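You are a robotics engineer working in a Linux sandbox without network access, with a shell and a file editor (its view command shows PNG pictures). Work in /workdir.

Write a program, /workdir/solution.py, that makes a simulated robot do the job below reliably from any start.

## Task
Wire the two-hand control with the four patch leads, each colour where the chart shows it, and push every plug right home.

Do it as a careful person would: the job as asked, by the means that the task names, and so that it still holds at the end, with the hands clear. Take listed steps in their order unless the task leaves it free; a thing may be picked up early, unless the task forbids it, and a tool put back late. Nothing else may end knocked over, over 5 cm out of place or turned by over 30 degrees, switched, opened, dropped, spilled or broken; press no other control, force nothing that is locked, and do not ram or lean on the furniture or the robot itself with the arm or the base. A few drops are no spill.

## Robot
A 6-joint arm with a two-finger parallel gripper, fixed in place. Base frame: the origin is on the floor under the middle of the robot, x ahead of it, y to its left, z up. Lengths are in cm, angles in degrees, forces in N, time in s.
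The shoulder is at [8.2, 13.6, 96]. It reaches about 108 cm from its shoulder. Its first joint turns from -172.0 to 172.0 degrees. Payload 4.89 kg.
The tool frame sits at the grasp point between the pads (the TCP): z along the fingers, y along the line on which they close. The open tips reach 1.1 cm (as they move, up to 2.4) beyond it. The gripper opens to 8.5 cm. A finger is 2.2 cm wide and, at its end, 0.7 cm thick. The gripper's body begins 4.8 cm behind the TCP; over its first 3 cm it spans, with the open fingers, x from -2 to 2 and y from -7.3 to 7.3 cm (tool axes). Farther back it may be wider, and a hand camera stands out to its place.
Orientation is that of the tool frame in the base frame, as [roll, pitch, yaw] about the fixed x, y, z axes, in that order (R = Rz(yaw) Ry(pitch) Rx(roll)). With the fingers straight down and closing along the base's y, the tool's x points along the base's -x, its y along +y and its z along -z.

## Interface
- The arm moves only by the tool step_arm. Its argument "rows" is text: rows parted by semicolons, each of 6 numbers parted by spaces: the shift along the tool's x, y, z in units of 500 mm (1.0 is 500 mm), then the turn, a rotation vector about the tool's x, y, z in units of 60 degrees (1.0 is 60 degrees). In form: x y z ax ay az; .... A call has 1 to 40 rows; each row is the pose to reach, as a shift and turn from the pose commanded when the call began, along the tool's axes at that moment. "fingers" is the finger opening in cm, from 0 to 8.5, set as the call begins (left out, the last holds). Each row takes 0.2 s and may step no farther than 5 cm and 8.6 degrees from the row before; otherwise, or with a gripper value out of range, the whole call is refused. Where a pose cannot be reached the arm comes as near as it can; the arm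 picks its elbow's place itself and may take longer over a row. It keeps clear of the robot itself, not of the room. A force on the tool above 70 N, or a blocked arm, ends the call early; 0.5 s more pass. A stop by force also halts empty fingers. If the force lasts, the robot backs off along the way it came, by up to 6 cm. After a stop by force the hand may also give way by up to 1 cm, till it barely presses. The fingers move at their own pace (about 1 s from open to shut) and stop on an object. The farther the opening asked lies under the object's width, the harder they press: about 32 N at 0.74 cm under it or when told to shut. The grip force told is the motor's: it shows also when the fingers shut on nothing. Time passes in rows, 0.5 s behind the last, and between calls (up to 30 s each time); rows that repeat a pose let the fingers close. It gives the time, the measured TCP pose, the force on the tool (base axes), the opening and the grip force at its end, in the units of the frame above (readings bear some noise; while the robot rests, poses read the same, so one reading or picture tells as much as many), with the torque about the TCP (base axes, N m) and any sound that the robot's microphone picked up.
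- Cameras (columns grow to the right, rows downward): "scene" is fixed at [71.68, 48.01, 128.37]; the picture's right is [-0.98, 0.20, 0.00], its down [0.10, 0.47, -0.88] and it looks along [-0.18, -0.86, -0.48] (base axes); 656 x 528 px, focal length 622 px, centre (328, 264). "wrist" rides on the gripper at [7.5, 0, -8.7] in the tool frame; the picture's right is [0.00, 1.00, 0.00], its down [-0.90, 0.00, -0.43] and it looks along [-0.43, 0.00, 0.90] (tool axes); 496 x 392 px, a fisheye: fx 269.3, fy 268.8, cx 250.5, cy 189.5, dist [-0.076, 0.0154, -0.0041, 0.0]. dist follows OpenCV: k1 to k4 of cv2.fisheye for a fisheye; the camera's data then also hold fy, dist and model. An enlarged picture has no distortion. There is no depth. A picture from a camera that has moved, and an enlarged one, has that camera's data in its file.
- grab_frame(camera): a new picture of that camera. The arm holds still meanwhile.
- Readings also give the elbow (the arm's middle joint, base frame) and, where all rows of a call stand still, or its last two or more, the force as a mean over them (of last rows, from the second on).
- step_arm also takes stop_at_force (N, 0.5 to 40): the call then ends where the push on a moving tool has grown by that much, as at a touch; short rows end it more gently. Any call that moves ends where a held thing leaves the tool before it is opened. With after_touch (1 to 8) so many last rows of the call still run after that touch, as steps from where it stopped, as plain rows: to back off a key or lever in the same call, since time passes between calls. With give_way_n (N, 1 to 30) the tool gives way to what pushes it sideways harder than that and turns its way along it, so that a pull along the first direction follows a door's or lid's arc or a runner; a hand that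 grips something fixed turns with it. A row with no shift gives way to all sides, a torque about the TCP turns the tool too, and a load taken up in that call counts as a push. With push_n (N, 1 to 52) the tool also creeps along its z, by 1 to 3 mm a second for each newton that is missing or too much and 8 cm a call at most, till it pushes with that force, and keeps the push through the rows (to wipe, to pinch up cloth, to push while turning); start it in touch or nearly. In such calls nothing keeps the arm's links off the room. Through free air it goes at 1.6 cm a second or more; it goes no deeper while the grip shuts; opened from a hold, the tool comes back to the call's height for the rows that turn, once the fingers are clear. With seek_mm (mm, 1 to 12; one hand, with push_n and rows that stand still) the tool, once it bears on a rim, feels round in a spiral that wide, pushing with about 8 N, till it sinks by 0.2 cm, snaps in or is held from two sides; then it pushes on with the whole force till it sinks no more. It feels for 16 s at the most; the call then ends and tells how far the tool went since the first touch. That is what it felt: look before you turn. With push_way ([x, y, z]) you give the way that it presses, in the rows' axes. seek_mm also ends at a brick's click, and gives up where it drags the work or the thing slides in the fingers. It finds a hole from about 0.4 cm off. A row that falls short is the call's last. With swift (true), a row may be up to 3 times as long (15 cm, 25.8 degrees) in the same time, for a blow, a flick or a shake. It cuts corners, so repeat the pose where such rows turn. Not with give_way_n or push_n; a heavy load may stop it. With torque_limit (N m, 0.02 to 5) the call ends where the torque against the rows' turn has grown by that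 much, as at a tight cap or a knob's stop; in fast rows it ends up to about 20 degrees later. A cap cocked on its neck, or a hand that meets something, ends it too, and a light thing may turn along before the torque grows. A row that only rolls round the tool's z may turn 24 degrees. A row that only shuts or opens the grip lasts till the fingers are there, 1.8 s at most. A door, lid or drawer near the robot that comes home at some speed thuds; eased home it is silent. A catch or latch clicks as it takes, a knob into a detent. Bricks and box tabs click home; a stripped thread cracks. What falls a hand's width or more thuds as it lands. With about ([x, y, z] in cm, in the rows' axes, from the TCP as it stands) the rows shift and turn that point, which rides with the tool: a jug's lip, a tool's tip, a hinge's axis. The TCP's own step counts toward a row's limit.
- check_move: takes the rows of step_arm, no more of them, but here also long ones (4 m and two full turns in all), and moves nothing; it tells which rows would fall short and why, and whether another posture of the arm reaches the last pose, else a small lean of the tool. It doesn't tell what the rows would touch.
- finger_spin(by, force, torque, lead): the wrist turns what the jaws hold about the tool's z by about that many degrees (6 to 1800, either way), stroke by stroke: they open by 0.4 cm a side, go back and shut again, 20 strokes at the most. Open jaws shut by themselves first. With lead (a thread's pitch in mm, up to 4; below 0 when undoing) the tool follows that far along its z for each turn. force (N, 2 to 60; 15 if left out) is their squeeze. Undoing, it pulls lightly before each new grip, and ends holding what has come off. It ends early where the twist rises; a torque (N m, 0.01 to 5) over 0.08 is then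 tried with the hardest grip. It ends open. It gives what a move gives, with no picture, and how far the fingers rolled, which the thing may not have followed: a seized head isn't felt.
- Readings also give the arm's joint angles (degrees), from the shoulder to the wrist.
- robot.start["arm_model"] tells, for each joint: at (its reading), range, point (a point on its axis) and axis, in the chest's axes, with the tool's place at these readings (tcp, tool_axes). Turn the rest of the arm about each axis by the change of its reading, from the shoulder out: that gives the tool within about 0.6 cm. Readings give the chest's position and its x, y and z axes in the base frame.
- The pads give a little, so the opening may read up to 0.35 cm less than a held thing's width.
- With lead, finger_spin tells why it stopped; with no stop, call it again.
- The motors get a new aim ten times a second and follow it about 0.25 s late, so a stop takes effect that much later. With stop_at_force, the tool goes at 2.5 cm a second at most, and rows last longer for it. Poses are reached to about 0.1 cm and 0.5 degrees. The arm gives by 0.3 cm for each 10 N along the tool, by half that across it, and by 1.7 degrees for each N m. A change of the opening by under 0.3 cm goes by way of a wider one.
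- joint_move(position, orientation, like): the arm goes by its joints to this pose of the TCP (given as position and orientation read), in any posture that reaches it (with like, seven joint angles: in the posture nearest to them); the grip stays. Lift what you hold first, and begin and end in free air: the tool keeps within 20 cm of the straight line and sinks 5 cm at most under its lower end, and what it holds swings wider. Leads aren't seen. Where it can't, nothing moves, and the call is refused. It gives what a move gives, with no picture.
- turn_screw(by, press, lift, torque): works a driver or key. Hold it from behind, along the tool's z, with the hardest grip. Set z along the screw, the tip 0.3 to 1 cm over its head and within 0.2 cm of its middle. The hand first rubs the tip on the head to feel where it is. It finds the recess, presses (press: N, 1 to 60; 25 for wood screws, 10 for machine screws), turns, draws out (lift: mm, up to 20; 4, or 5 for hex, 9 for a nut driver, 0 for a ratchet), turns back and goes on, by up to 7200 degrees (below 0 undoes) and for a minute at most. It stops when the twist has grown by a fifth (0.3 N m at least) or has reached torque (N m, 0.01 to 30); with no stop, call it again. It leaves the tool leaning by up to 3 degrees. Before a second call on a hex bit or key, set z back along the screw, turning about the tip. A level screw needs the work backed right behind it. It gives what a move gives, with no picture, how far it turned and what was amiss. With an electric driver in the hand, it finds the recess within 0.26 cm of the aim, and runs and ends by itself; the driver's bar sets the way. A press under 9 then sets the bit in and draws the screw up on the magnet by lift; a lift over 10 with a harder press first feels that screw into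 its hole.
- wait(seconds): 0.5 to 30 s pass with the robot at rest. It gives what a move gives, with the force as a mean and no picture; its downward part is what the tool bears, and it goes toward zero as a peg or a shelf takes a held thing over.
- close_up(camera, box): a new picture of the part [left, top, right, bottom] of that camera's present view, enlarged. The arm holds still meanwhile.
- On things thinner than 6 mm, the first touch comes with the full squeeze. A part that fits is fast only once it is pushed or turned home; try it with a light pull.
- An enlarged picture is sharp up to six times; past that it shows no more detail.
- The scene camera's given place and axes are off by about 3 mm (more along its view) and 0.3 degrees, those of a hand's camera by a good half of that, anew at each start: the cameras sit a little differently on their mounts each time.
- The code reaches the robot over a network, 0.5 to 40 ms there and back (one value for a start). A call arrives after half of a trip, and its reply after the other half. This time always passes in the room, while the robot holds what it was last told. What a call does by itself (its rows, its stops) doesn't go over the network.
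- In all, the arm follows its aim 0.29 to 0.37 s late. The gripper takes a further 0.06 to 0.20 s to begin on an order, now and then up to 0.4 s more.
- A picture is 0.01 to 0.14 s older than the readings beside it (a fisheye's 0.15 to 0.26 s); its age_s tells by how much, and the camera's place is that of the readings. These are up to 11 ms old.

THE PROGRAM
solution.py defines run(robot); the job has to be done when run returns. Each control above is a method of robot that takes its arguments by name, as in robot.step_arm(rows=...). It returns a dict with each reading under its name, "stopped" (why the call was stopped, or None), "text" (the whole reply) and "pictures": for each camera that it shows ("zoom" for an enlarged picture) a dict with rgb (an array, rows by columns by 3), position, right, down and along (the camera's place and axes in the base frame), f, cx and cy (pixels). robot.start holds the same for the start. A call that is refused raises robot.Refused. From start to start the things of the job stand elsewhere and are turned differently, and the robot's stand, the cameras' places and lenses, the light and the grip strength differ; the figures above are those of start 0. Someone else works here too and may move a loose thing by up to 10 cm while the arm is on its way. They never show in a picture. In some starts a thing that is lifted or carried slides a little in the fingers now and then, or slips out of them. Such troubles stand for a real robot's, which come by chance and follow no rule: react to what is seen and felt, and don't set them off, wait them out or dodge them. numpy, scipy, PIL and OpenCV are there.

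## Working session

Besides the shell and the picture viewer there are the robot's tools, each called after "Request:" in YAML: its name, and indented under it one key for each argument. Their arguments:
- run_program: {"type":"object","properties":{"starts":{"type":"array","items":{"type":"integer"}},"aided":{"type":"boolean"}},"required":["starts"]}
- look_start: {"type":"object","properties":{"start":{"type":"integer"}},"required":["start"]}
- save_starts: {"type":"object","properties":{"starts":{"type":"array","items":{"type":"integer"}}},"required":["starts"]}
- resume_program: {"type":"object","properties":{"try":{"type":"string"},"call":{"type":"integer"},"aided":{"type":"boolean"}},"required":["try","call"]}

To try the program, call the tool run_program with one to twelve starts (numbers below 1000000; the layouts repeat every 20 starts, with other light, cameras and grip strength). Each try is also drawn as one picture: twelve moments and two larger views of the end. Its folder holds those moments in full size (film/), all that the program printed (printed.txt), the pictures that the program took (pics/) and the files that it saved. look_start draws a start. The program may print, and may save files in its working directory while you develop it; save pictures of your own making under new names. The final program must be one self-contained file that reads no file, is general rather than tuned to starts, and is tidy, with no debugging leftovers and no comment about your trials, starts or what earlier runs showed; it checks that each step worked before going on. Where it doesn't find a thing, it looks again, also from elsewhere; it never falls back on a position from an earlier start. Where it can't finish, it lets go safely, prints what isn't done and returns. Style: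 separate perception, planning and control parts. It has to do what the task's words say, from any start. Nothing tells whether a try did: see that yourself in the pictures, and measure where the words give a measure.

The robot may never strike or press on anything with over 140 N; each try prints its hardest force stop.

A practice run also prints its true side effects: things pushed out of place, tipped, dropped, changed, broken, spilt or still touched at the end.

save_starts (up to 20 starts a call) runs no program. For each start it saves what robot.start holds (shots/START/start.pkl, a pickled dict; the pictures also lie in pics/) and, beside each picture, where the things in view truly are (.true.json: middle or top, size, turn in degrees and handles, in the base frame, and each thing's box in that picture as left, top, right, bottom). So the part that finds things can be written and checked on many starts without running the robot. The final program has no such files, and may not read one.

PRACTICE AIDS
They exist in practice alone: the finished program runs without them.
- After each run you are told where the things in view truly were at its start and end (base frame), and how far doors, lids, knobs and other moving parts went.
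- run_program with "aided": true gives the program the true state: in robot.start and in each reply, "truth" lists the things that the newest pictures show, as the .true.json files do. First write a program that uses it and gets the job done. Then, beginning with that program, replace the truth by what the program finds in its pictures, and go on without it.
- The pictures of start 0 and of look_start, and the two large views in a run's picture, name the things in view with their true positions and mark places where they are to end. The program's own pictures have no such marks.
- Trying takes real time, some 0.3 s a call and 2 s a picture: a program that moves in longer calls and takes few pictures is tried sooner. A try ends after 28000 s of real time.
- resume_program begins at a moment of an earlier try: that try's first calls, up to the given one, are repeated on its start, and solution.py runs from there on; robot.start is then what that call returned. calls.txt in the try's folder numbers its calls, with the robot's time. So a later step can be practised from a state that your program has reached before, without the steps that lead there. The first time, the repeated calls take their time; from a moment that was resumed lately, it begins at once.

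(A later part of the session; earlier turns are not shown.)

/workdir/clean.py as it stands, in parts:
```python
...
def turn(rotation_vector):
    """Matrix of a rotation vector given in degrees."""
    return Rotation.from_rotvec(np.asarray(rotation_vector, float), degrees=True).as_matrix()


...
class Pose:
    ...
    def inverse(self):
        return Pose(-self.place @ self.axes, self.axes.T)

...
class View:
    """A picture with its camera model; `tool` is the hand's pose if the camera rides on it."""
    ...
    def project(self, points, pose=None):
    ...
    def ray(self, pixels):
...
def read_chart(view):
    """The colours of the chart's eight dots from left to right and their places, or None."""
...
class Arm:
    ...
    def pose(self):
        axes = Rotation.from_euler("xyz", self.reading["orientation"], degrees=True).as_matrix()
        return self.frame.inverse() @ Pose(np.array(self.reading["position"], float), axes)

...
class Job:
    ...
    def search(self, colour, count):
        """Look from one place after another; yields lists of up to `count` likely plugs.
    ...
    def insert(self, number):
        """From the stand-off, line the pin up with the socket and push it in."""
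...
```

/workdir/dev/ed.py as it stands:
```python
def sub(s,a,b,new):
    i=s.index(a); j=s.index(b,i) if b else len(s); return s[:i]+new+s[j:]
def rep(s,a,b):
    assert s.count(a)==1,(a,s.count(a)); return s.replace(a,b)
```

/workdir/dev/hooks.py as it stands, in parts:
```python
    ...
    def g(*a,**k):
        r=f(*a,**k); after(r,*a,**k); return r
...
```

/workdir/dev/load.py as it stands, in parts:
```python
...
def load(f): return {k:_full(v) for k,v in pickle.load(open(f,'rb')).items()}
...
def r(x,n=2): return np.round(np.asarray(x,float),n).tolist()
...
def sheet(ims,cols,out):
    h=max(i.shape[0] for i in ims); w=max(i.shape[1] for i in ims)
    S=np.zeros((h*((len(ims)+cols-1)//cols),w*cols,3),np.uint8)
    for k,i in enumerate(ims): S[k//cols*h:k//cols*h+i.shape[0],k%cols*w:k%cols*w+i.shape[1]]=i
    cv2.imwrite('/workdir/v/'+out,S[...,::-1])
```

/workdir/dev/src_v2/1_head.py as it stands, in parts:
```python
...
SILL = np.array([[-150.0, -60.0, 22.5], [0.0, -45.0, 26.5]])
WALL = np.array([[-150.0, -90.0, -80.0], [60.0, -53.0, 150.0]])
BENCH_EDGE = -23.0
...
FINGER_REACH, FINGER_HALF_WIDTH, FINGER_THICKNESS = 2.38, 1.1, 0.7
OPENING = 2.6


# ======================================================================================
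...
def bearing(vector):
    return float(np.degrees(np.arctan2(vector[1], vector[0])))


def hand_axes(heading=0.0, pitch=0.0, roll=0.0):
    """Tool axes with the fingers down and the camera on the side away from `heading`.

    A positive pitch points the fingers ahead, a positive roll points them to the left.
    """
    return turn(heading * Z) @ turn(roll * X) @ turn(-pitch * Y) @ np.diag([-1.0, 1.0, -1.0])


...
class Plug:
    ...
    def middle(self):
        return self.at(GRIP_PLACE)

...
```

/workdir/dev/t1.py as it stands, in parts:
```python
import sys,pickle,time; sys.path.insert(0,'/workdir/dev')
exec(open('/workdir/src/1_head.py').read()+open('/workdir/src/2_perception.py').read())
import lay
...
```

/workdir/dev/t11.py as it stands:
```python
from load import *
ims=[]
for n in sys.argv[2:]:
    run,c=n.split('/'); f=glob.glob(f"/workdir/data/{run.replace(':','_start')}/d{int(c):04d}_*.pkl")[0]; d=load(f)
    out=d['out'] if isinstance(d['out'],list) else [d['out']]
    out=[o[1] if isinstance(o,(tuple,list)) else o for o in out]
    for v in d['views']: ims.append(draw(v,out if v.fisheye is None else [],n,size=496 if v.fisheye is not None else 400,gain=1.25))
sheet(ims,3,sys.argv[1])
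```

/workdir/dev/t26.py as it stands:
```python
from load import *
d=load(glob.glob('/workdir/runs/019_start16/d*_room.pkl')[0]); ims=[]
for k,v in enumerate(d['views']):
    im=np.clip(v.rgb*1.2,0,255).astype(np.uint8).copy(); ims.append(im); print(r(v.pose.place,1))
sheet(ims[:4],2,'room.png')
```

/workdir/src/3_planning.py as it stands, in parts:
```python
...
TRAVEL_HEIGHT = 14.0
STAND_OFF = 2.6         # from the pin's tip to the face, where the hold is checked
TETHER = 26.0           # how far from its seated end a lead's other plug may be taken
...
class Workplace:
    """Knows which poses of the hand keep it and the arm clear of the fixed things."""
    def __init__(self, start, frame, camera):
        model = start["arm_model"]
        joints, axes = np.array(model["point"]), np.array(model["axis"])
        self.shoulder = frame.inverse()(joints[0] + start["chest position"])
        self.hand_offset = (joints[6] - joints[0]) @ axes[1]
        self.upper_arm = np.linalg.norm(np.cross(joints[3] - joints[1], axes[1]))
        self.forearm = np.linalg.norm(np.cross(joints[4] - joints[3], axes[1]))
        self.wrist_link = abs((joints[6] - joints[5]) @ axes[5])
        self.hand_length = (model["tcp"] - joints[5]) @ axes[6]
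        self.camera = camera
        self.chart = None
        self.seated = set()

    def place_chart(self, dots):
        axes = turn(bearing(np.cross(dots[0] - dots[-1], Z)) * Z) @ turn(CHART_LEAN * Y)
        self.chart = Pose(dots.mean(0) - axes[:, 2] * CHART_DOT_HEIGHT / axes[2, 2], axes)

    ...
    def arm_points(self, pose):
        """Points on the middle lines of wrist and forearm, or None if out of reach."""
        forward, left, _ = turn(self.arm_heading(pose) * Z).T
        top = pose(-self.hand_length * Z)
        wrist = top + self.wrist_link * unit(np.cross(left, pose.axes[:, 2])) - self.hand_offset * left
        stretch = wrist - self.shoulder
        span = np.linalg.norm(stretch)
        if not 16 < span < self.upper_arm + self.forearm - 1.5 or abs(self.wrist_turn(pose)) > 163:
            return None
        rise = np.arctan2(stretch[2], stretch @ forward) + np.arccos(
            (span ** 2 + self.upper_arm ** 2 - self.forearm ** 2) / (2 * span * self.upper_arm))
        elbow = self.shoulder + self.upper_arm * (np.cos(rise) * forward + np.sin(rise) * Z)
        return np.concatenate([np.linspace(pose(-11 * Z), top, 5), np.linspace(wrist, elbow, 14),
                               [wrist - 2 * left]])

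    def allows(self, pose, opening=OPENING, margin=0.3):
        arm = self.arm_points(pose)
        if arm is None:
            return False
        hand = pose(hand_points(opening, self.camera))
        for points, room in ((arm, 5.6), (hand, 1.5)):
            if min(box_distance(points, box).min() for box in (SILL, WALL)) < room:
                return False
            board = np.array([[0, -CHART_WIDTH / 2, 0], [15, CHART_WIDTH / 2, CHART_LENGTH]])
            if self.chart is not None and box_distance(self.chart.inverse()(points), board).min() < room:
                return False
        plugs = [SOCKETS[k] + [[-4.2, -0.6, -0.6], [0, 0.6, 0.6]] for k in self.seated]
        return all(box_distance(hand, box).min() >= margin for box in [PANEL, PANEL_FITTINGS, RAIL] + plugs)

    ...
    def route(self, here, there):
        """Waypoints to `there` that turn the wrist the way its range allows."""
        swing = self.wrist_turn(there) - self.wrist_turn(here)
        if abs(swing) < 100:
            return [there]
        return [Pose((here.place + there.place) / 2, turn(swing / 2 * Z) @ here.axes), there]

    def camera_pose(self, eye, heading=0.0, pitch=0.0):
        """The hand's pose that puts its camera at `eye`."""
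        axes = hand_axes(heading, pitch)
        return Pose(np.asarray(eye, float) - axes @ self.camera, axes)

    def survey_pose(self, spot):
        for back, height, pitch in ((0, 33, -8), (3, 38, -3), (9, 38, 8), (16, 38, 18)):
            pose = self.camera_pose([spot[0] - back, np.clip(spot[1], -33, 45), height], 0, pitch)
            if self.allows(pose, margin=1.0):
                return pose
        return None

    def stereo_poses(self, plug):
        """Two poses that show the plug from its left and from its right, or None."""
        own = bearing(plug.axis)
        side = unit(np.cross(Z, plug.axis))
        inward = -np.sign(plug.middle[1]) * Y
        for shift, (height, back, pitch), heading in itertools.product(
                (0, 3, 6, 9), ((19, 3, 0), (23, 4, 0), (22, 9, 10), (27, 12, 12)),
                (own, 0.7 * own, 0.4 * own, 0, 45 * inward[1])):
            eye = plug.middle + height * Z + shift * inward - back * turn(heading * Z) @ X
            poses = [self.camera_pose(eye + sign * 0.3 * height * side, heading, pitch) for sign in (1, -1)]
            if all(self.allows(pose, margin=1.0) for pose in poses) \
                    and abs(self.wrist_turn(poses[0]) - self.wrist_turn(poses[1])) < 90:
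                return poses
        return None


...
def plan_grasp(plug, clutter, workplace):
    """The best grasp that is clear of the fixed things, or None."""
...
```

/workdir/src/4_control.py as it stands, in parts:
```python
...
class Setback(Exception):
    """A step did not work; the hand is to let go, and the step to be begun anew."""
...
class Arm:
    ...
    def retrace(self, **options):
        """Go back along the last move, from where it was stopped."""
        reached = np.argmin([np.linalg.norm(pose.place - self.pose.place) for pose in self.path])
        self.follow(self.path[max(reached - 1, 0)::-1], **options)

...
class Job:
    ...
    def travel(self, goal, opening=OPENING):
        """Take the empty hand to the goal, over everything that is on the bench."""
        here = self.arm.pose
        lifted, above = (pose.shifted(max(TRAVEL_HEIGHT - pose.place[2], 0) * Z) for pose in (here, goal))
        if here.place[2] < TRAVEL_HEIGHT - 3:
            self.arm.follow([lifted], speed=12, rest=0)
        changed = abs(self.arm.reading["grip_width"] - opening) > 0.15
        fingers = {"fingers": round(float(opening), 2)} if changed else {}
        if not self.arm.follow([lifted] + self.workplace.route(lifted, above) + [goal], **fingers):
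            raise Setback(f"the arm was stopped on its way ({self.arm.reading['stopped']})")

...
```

View /workdir/v/room.png

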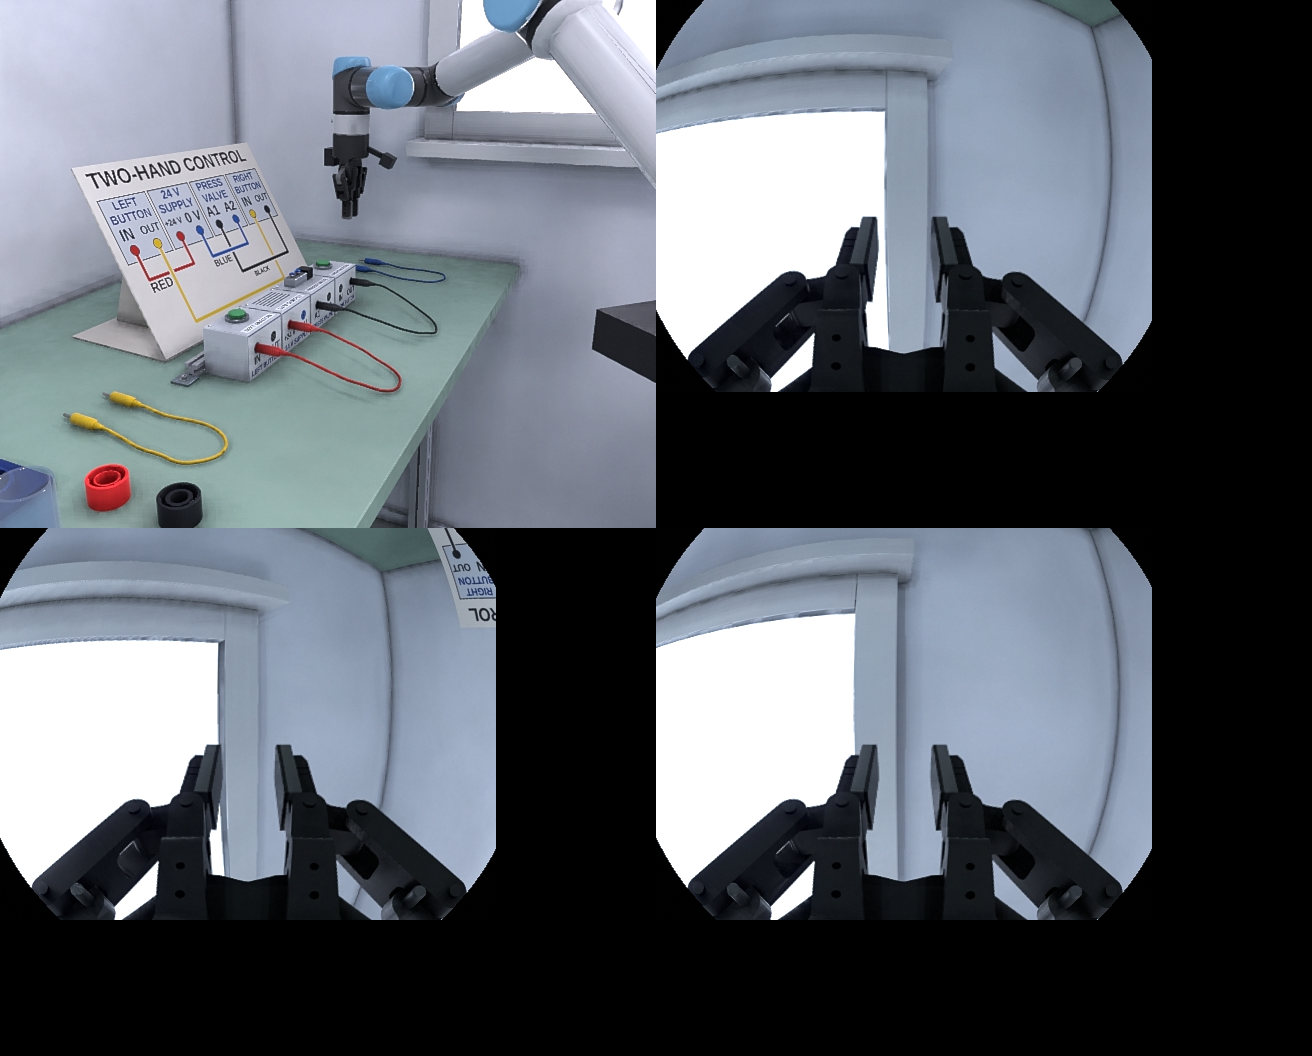

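```bash
cd /workdir/dev; cat >> t26.py <<'E'
V=d['views']
def tri(obs):
    A=0;b=0
    for k,px in obs:
        u=V[k].ray(px); M=np.eye(3)-np.outer(u,u); A=A+M; b=b+M@V[k].pose.place
    p=np.linalg.solve(A,b); return r(p,1),[r(V[k].project(p)-px,0) for k,px in obs]
print('inner',tri([(1,(230,110)),(2,(225,113)),(3,(201,82))]))
print('outer',tri([(1,(271,72)),(2,(259,85)),(3,(241,45))]))
print('sill',tri([(1,(281,58)),(2,(257,68)),(3,(250,29))]))
print('sill wall',tri([(1,(296,60)),(2,(288,74)),(3,(258,36))]))
ims=[cv2.resize(np.clip((V[k].rgb[y:y+110,x:x+140]-90)*3,0,255).astype(np.uint8),None,fx=3,fy=3,interpolation=cv2.INTER_CUBIC) for k,x,y in((1,190,20),(2,190,30),(3,160,0))]
sheet(ims,3,'room.png')
E
python3 t26.py; grep -c blocked /workdir/data/*/log.txt | grep -v ":0"; cat /workdir/runs/019_start16/log.txt | cut -c1-300
```

```text
[-41.5, 83.7, 39.0]
[-11.8, -14.2, 39.9]
[-24.9, -14.1, 39.9]
[-3.1, -13.9, 44.3]
[-3.3, -13.9, 43.9]
inner ([-7.7, -51.9, 32.1], [[1.0, -1.0], [-1.0, 1.0], [-1.0, -0.0]])
outer ([-1.9, -50.9, 26.4], [[1.0, 1.0], [0.0, -2.0], [-1.0, 1.0]])
sill ([-0.1, -53.7, 22.1], [[-3.0, -1.0], [2.0, -1.0], [1.0, 2.0]])
sill wall ([0.3, -46.4, 26.0], [[0.0, 2.0], [-2.0, 3.0], [1.0, -6.0]])
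/workdir/data/018_start16/log.txt:48
blocked at [9.94, -38.78, 12.84] [[-5.9, -44.2, 37.0], [-7.1, -45.9, 37.0]]
Not done: no plug is right home in sockets [1, 2, 3, 4, 5, 6, 7, 8], counted from the left.
```

View /workdir/v/room.png

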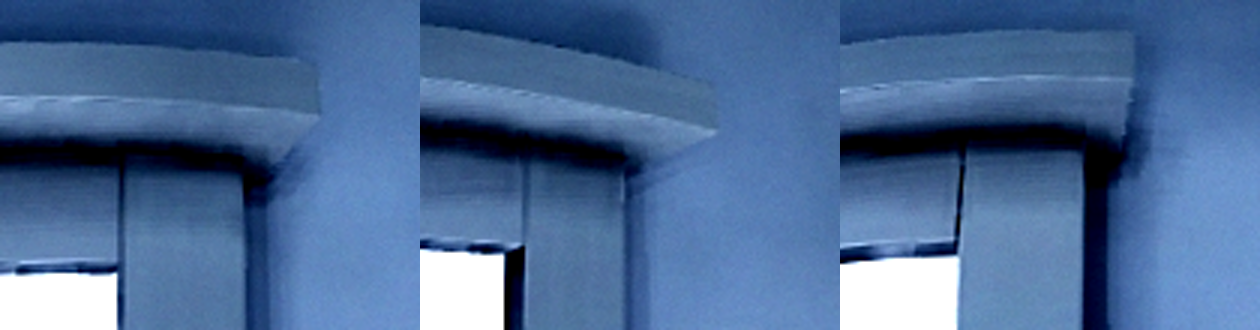

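```bash
cd /workdir/dev; cat >> t26.py <<'E'
print('---')
print('sill',tri([(1,(296,57.7)),(2,(288.7,73.4)),(3,(257.4,25.4))]))
print('outer',tri([(1,(270.7,75.7)),(2,(257.4,85.7)),(3,(241,48.4))]))
print('inner',tri([(1,(229.7,107)),(2,(225,112)),(3,(199,79))]))
import re
ims=[]
for s in (0,4,7,10,12,13,16,17):
    run=sorted(glob.glob(f'/workdir/data/*start{s}'))[-1]
    m=re.search(r'frame (\[.*?\]) (-?[\d.]+)',open(run+'/log.txt').read())
    R=turn(float(m[2])*Z); F=Pose(np.array(eval(m[1]))-R@[4.5,0,0],R)
    v=View(pickle.load(open(f'/workdir/shots/{s}/start.pkl','rb'))['pictures']['scene'],F)
    im=v.rgb.astype(np.uint8).copy()
    for a,b in(((0,-45,26),(-40,-45,26)),((-2,-51,26),(-2,-51,60)),((-8,-51,32),(-40,-51,32))):
        cv2.line(im,*[tuple(int(x) for x in v.project(np.array(p,float))) for p in(a,b)],(255,0,0),2)
    ims.append(cv2.resize(im,None,fx=.45,fy=.45,interpolation=cv2.INTER_AREA))
sheet(ims,4,'room.png')
E
python3 t26.py | tail -3
```

```text
sill ([0.0, -45.5, 25.7], [[1.0, 0.0], [-0.0, -0.0], [-0.0, 0.0]])
outer ([-1.8, -51.6, 26.6], [[0.0, 0.0], [-0.0, -0.0], [-0.0, 0.0]])
inner ([-7.9, -51.3, 31.9], [[1.0, 0.0], [-0.0, -0.0], [-1.0, 0.0]])
```

View /workdir/v/room.png

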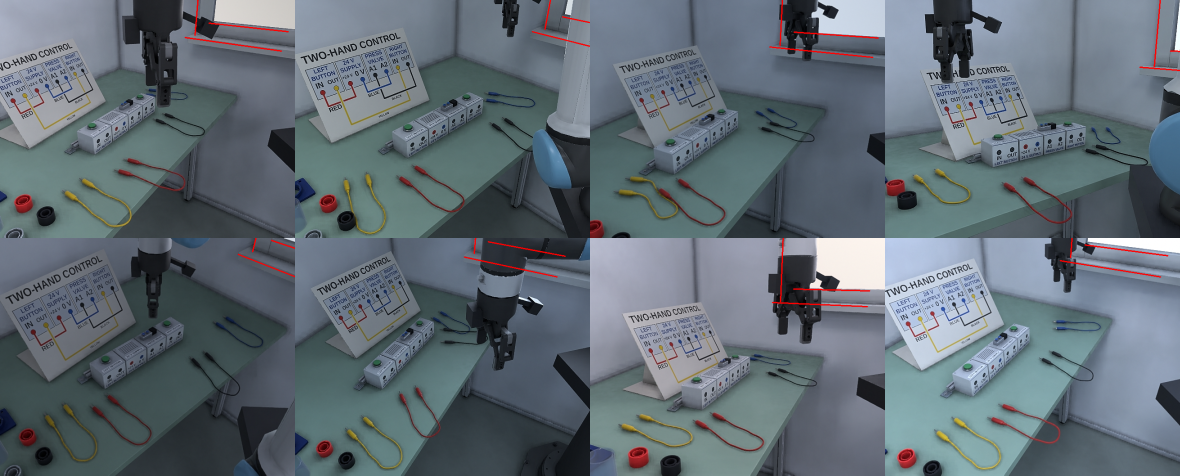

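```bash
cd /workdir/dev; ls ../runs/018_start16/pics | sed -n '1,4p;$p'; cat > /tmp/q.py <<'E'
import sys; sys.path.insert(0,'/workdir/dev')
from load import *
import json
R=turn(-45.01*Z); F=Pose(np.array([57.54,-43.46,73.9])-R@[4.5,0,0],R)
for f in sorted(glob.glob('/workdir/runs/018_start16/pics/*.json')):
    j=json.load(open(f))
    if isinstance(j,dict) and 'position' in j:
        p=F.inverse()(j['position'])
        if p[1]<-24: print(f.split('/')[-1],r(p,1))
E
python3 /tmp/q.py | head -8
```

```text
000_scene.json
000_scene.png
000_wrist.json
000_wrist.png
409_wrist.png
022_wrist.json [8.1, -33.1, 33.0]
086_wrist.json [-11.7, -24.3, 33.0]
152_wrist.json [5.2, -33.2, 33.0]
155_zoom.json [3.3, -29.1, 19.8]
159_wrist.json [5.0, -33.1, 32.9]
161_zoom.json [3.5, -29.2, 19.8]
166_wrist.json [5.2, -33.2, 33.1]
168_zoom.json [3.1, -29.2, 19.8]
```

```bash
cd /workdir/dev; python3 t11.py m.png 018:4/104 018:13/30 018:14/35 018:8/58 018:3/95 018:18/61
```

```text
(no output)
```

View /workdir/v/m.png

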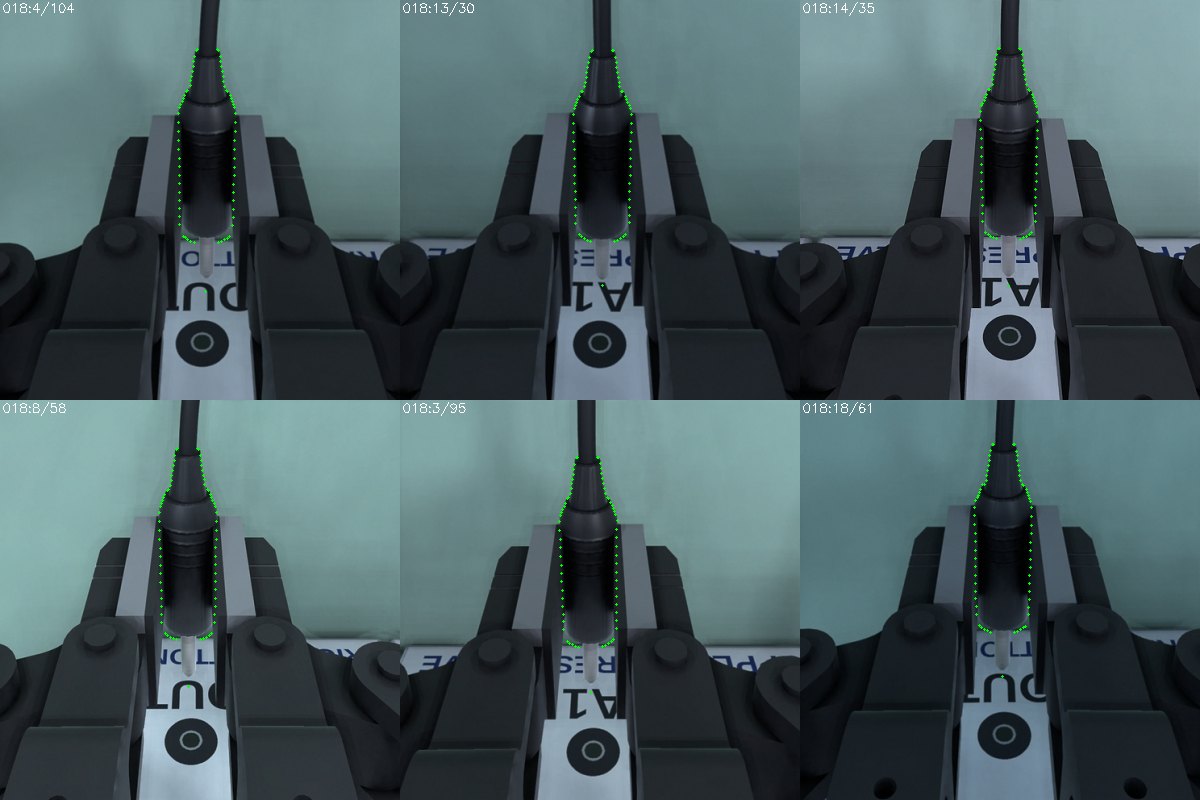

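```bash
cd /workdir; grep -B3 -A3 regrip runs/018_start14/log.txt | cut -c1-170; grep -B3 -A6 "slipped" runs/018_start13/log.txt | cut -c1-170;  grep -B2 -A5 "slipped" runs/018_start7/log.txt | cut -c1-170; cat data/018*/log.txt | grep "] socket" | awk '{print ($4=="None")}' | sort | uniq -c
cat > /tmp/e.py <<'E'
import sys; sys.path.insert(0,'/workdir/dev')
from ed import *
p='/workdir/src/1_head.py'; s=open(p).read()
s=rep(s,'''WALL = np.array([[-150.0, -90.0, -80.0], [60.0, -53.0, 150.0]])''','''WALL = np.array([[-150.0, -90.0, -80.0], [60.0, -51.0, 150.0]])     # with the window's frame''')
open(p,'w').write(s)
p='/workdir/src/3_planning.py'; s=open(p).read()
s=rep(s,'STAND_OFF = 2.6 ','STAND_OFF = 3.4 ')
s=rep(s,'''        self.chart = None
        self.seated = set()
''','''        self.clearance = 1.3    # kept from the wall, the sill and the chart
        self.chart = None
        self.seated = set()
''')
s=rep(s,'[wrist - 2 * left]','[wrist - 3.2 * left]')
s=rep(s,'''        for points, room in ((arm, 5.6), (hand, 1.5)):
''','''        for points, radius in ((arm, ARM_RADIUS), (hand, 0)):
            room = radius + self.clearance + margin
''')
s=rep(s,'''        return [Pose((here.place + there.place) / 2, turn(swing / 2 * Z) @ here.axes), there]''',
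'''        midway = hand_axes(bearing(here.axes[:, 1]) - 90 + swing / 2)
        return [Pose((here.place + there.place) / 2, midway), there]''')
s=sub(s,'''        for back, height, pitch in ((0, 33, -8)''','''                return pose
        return None''','''        for limit, (back, height, pitch) in itertools.product(
                (-33, -28, -22), ((0, 33, -8), (3, 38, -3), (9, 38, 8), (16, 38, 18))):
            pose = self.camera_pose([spot[0] - back, np.clip(spot[1], limit, 45), height], 0, pitch)
            if self.allows(pose, margin=2.0):
''')
s=rep(s,'all(self.allows(pose, margin=1.0) for pose in poses)','all(self.allows(pose, margin=1.5) for pose in poses)')
s=rep(s,'(0, 3, 6, 9), ((19','(0, 3, 6, 9, 12), ((19')
open(p,'w').write(s)
p='/workdir/src/1_head.py'; s=open(p).read()
s=rep(s,'''OPENING = 2.6
''','''OPENING = 2.6
ARM_RADIUS = 4.0
''')
open(p,'w').write(s)
p='/workdir/src/4_control.py'; s=open(p).read()
s=rep(s,'''            raise Setback(f"the arm was stopped on its way ({self.arm.reading['stopped']})")''','''            reason = self.arm.reading["stopped"]
            self.arm.retrace(speed=8)
            self.workplace.clearance += 1.5
            raise Setback(f"the arm was stopped on its way ({reason})")''')
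open(p,'w').write(s)
E
python3 /tmp/e.py; sh mk.sh; cd dev; cat > t27.py <<'E'
from load import *
import json,re
class NoC:
    def fills(s,p): return np.zeros(len(p),bool)
for s in range(20):
    st=pickle.load(open(f'/workdir/shots/{s}/start.pkl','rb'))
    run=sorted(glob.glob(f'/workdir/data/*start{s}'))[-1]
    m=re.search(r'frame (\[.*?\]) (-?[\d.]+)',open(run+'/log.txt').read())
    R=turn(float(m[2])*Z); F=Pose(np.array(eval(m[1]))-R@[4.5,0,0],R)
    T={}
    for cam in('scene','wrist'):
        j=json.load(open(f'/workdir/shots/{s}/pics/000_{cam}.true.json'))
        j=j if isinstance(j,list) else j.get('things',j)
        for t in j: T[(t['name'],tuple(t.get('centre') or t.get('middle') or t['top']))]=t
    W=Workplace(st,F,np.array([7.5,0,-8.7])); W.place_chart(read_chart(load(sorted(glob.glob(run+'/d*_chart.pkl'))[-1])['view'])[1])
    out=''
    for (n,c),t in T.items():
        if n in('blue plug','yellow plug'):
            a=turn((t['yaw']+135)*Z)@X; p=Plug('blue',np.r_[F.inverse()(c)[:2],.65]+.9*a,a)
            v=W.stereo_poses(p); g=plan_grasp(p,NoC(),W)
            out+=f" {n[:3]}({p.middle[0]:.0f},{p.middle[1]:.0f}) {'None' if v is None else round(float(np.mean([q(W.camera)[1] for q in v])-p.middle[1]))}/{g and round(float(g.cost),1)}{'' if g is None or g.fit_to_insert else '!'}"
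    print(s,out)
E
python3 t27.py
```

```text
[236 463s] seat blue c[-0.93, -6.84, 4.19] h-0 s-0.6 ERR[0.07, -0.06, -0.09] dh0 ds-0.6 1.0/1
[238 465s] seat yellow c[-0.93, -11.64, 4.18] h0 s-0.8 ERR[0.1, -0.05, -0.09] dh0 ds-0.8 1.0/1
[240 467s] seat black c[-0.99, -16.04, 4.18] h-0 s-0.8 ERR[0.06, -0.07, -0.09] dh-0 ds-0.8 1.0/1
[243 473s] regrip
[244 475s] press True [1.75, -16.02, 4.14] w 1.23 trail [[-1.4, -11.62, 4.17], [-0.77, -11.63, 4.22], [-0.37, -11.7, 4.12], [1.85, -11.64, 4.14, 'snap'], [1.85, -11.63, 4
[248 480s] seat black c[-0.98, -16.05, 4.18] h0 s-0.9 ERR[0.06, -0.08, -0.09] dh1 ds-0.9 0.98/1
All eight plugs are right home.
[153 275s] grasp (1.4, 2.6, True, [0.0, 0.0, 2.16], [-0.0, 0.0, -1.0])
[160 285s] held False blue c[-6.95, -23.12, 0.67] h-41 s-0.8 ERR[0.06, -0.08, -0.12] dh0 ds-0.8 1.0/1 moved [-0.01, -0.01, 0.05] w 1.26
[161 285s] !! stopped in row 6: the held thing left the tool; the commanded pose is now the measured one None
Lead blue: the plug slipped out of the fingers.
[165 294s] survey [-11.0, -22.0] blue(-7,-22 h-45 0.98)
[169 299s] loose blue c[-5.98, -22.71, 0.68] h-43 s-0.2 ERR[0.05, -0.09, -0.11] dh0 ds-0.2 0.9/1
[169 299s] grasp (1.4, 2.6, True, [-0.0, 0.0, 2.16], [-0.0, 0.0, -1.0])
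[175 308s] held False blue c[-6.0, -22.71, 0.67] h-42 s-0.8 ERR[0.09, -0.02, -0.02] dh-0 ds-0.8 1.0/1 moved [0.02, -0.01, 0.04] w 1.27
[177 327s] held False blue c[-5.26, 2.44, 4.15] h-0 s-0.2 ERR[-0.02, -0.04, -0.04] dh-0 ds-1.2 1.0/1 moved [0.04, -0.05, 0.01] w 1.27
[177 327s] socket [0.0, 0.01, 0.01]
[187 358s] held False yellow c[7.41, 25.9, 0.77] h21 s-2.0 ERR[0.04, -0.11, 0.04] dh-0 ds-2.0 1.0/1 moved [0.08, -0.07, 0.15] w 1.24
[188 358s] !! stopped in row 5: the held thing left the tool; the commanded pose is now the measured one None
Lead yellow: the plug slipped out of the fingers.
[192 366s] survey [3.0, 25.0] yellow(4,31 h20 1.00) yellow(6,25 h20 1.00)
[197 372s] loose yellow c[7.41, 25.78, 0.71] h20 s0.1 ERR[0.12, -0.02, -0.02] dh-0 ds0.1 0.91/1
[197 372s] grasp (1.4, 2.6, True, [-0.0, 0.0, 2.16], [0.0, 0.0, -1.0])
[204 382s] held False yellow c[7.36, 25.74, 0.68] h19 s-1.3 ERR[0.06, -0.07, 0.05] dh0 ds-1.3 1.0/1 moved [0.07, -0.07, 0.1] w 1.3
[206 403s] held False yellow c[-5.3, 11.56, 4.17] h0 s-0.1 ERR[0.04, -0.01, 0.04] dh0 ds-1.1 1.0/1 moved [-0.01, 0.03, 0.02] w 1.3
    103 0
0  yel(-8,36) 0/0.0 yel(-9,30) 0/0.0 blu(10,-30) -2/1.2 blu(12,-36) 4/None
1  yel(-2,37) 1/0.0 yel(-3,31) 1/0.0 blu(0,-30) -1/1.2 blu(3,-35) 4/7.0!
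2  yel(13,35) 2/0.0 yel(9,30) 2/0.0 blu(-3,-35) 2/1.2 blu(-0,-40) 8/9.3!
3  yel(9,32) 2/0.0 yel(9,26) 0/0.0 blu(-13,-25) 0/0.0 blu(-13,-31) 3/0.0
4  yel(2,38) 1/0.0 yel(-0,32) 1/0.0 blu(3,-28) -1/0.0 blu(6,-33) -2/0.0
5  yel(5,36) 1/0.0 yel(4,31) 1/0.0 blu(6,-32) 1/2.2 blu(7,-38) 7/8.2!
6  yel(0,33) -1/0.0 yel(3,27) -1/0.0 blu(-6,-29) 0/0.0 blu(-6,-35) 6/2.2
7  yel(4,31) 2/0.0 yel(6,26) 0/0.0 blu(-1,-34) 1/3.1 blu(-4,-39) 7/8.4!
8  yel(3,35) -1/0.0 yel(4,29) -1/0.0 blu(2,-31) -2/0.0 blu(5,-36) 1/2.2
9  yel(-4,37) 0/0.0 yel(-4,31) 0/0.0 blu(3,-24) 1/None blu(1,-30) 1/0.0
10  yel(3,38) 0/0.0 yel(3,32) 0/0.0 blu(11,-33) 0/0.5 blu(8,-38) 8/1.8
11  yel(1,32) 1/0.0 yel(-0,26) 0/0.0 blu(7,-27) -1/0.0 blu(9,-33) 1/2.6
12  yel(1,37) 0/0.0 yel(0,31) 0/0.0 blu(-5,-35) 6/0.0 blu(-5,-41) 12/None
13  yel(-4,37) 2/0.0 yel(-5,31) 1/0.0 blu(4,-28) -2/0.9 blu(4,-34) 3/5.2
14  yel(13,38) 2/0.0 yel(10,33) 2/0.0 blu(0,-31) -1/1.2 blu(2,-37) 5/8.9!
15  yel(-2,36) 1/0.0 yel(-3,30) 1/0.0 blu(-9,-28) -1/0.0 blu(-8,-34) 2/1.2
16  yel(11,36) 2/0.0 yel(11,30) 0/0.0 blu(6,-35) 1/2.2 blu(5,-41) 12/None
17  yel(-3,35) 0/0.0 yel(-4,29) 0/0.0 blu(-7,-34) 2/1.2 blu(-4,-39) 8/8.4!
18  yel(8,32) -2/0.0 yel(11,28) -2/0.0 blu(-1,-31) 0/0.0 blu(-3,-37) 6/1.8
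19  yel(7,34) 3/0.0 yel(9,29) -3/0.0 blu(8,-35) 1/3.4 blu(6,-41) 12/10.1!
```

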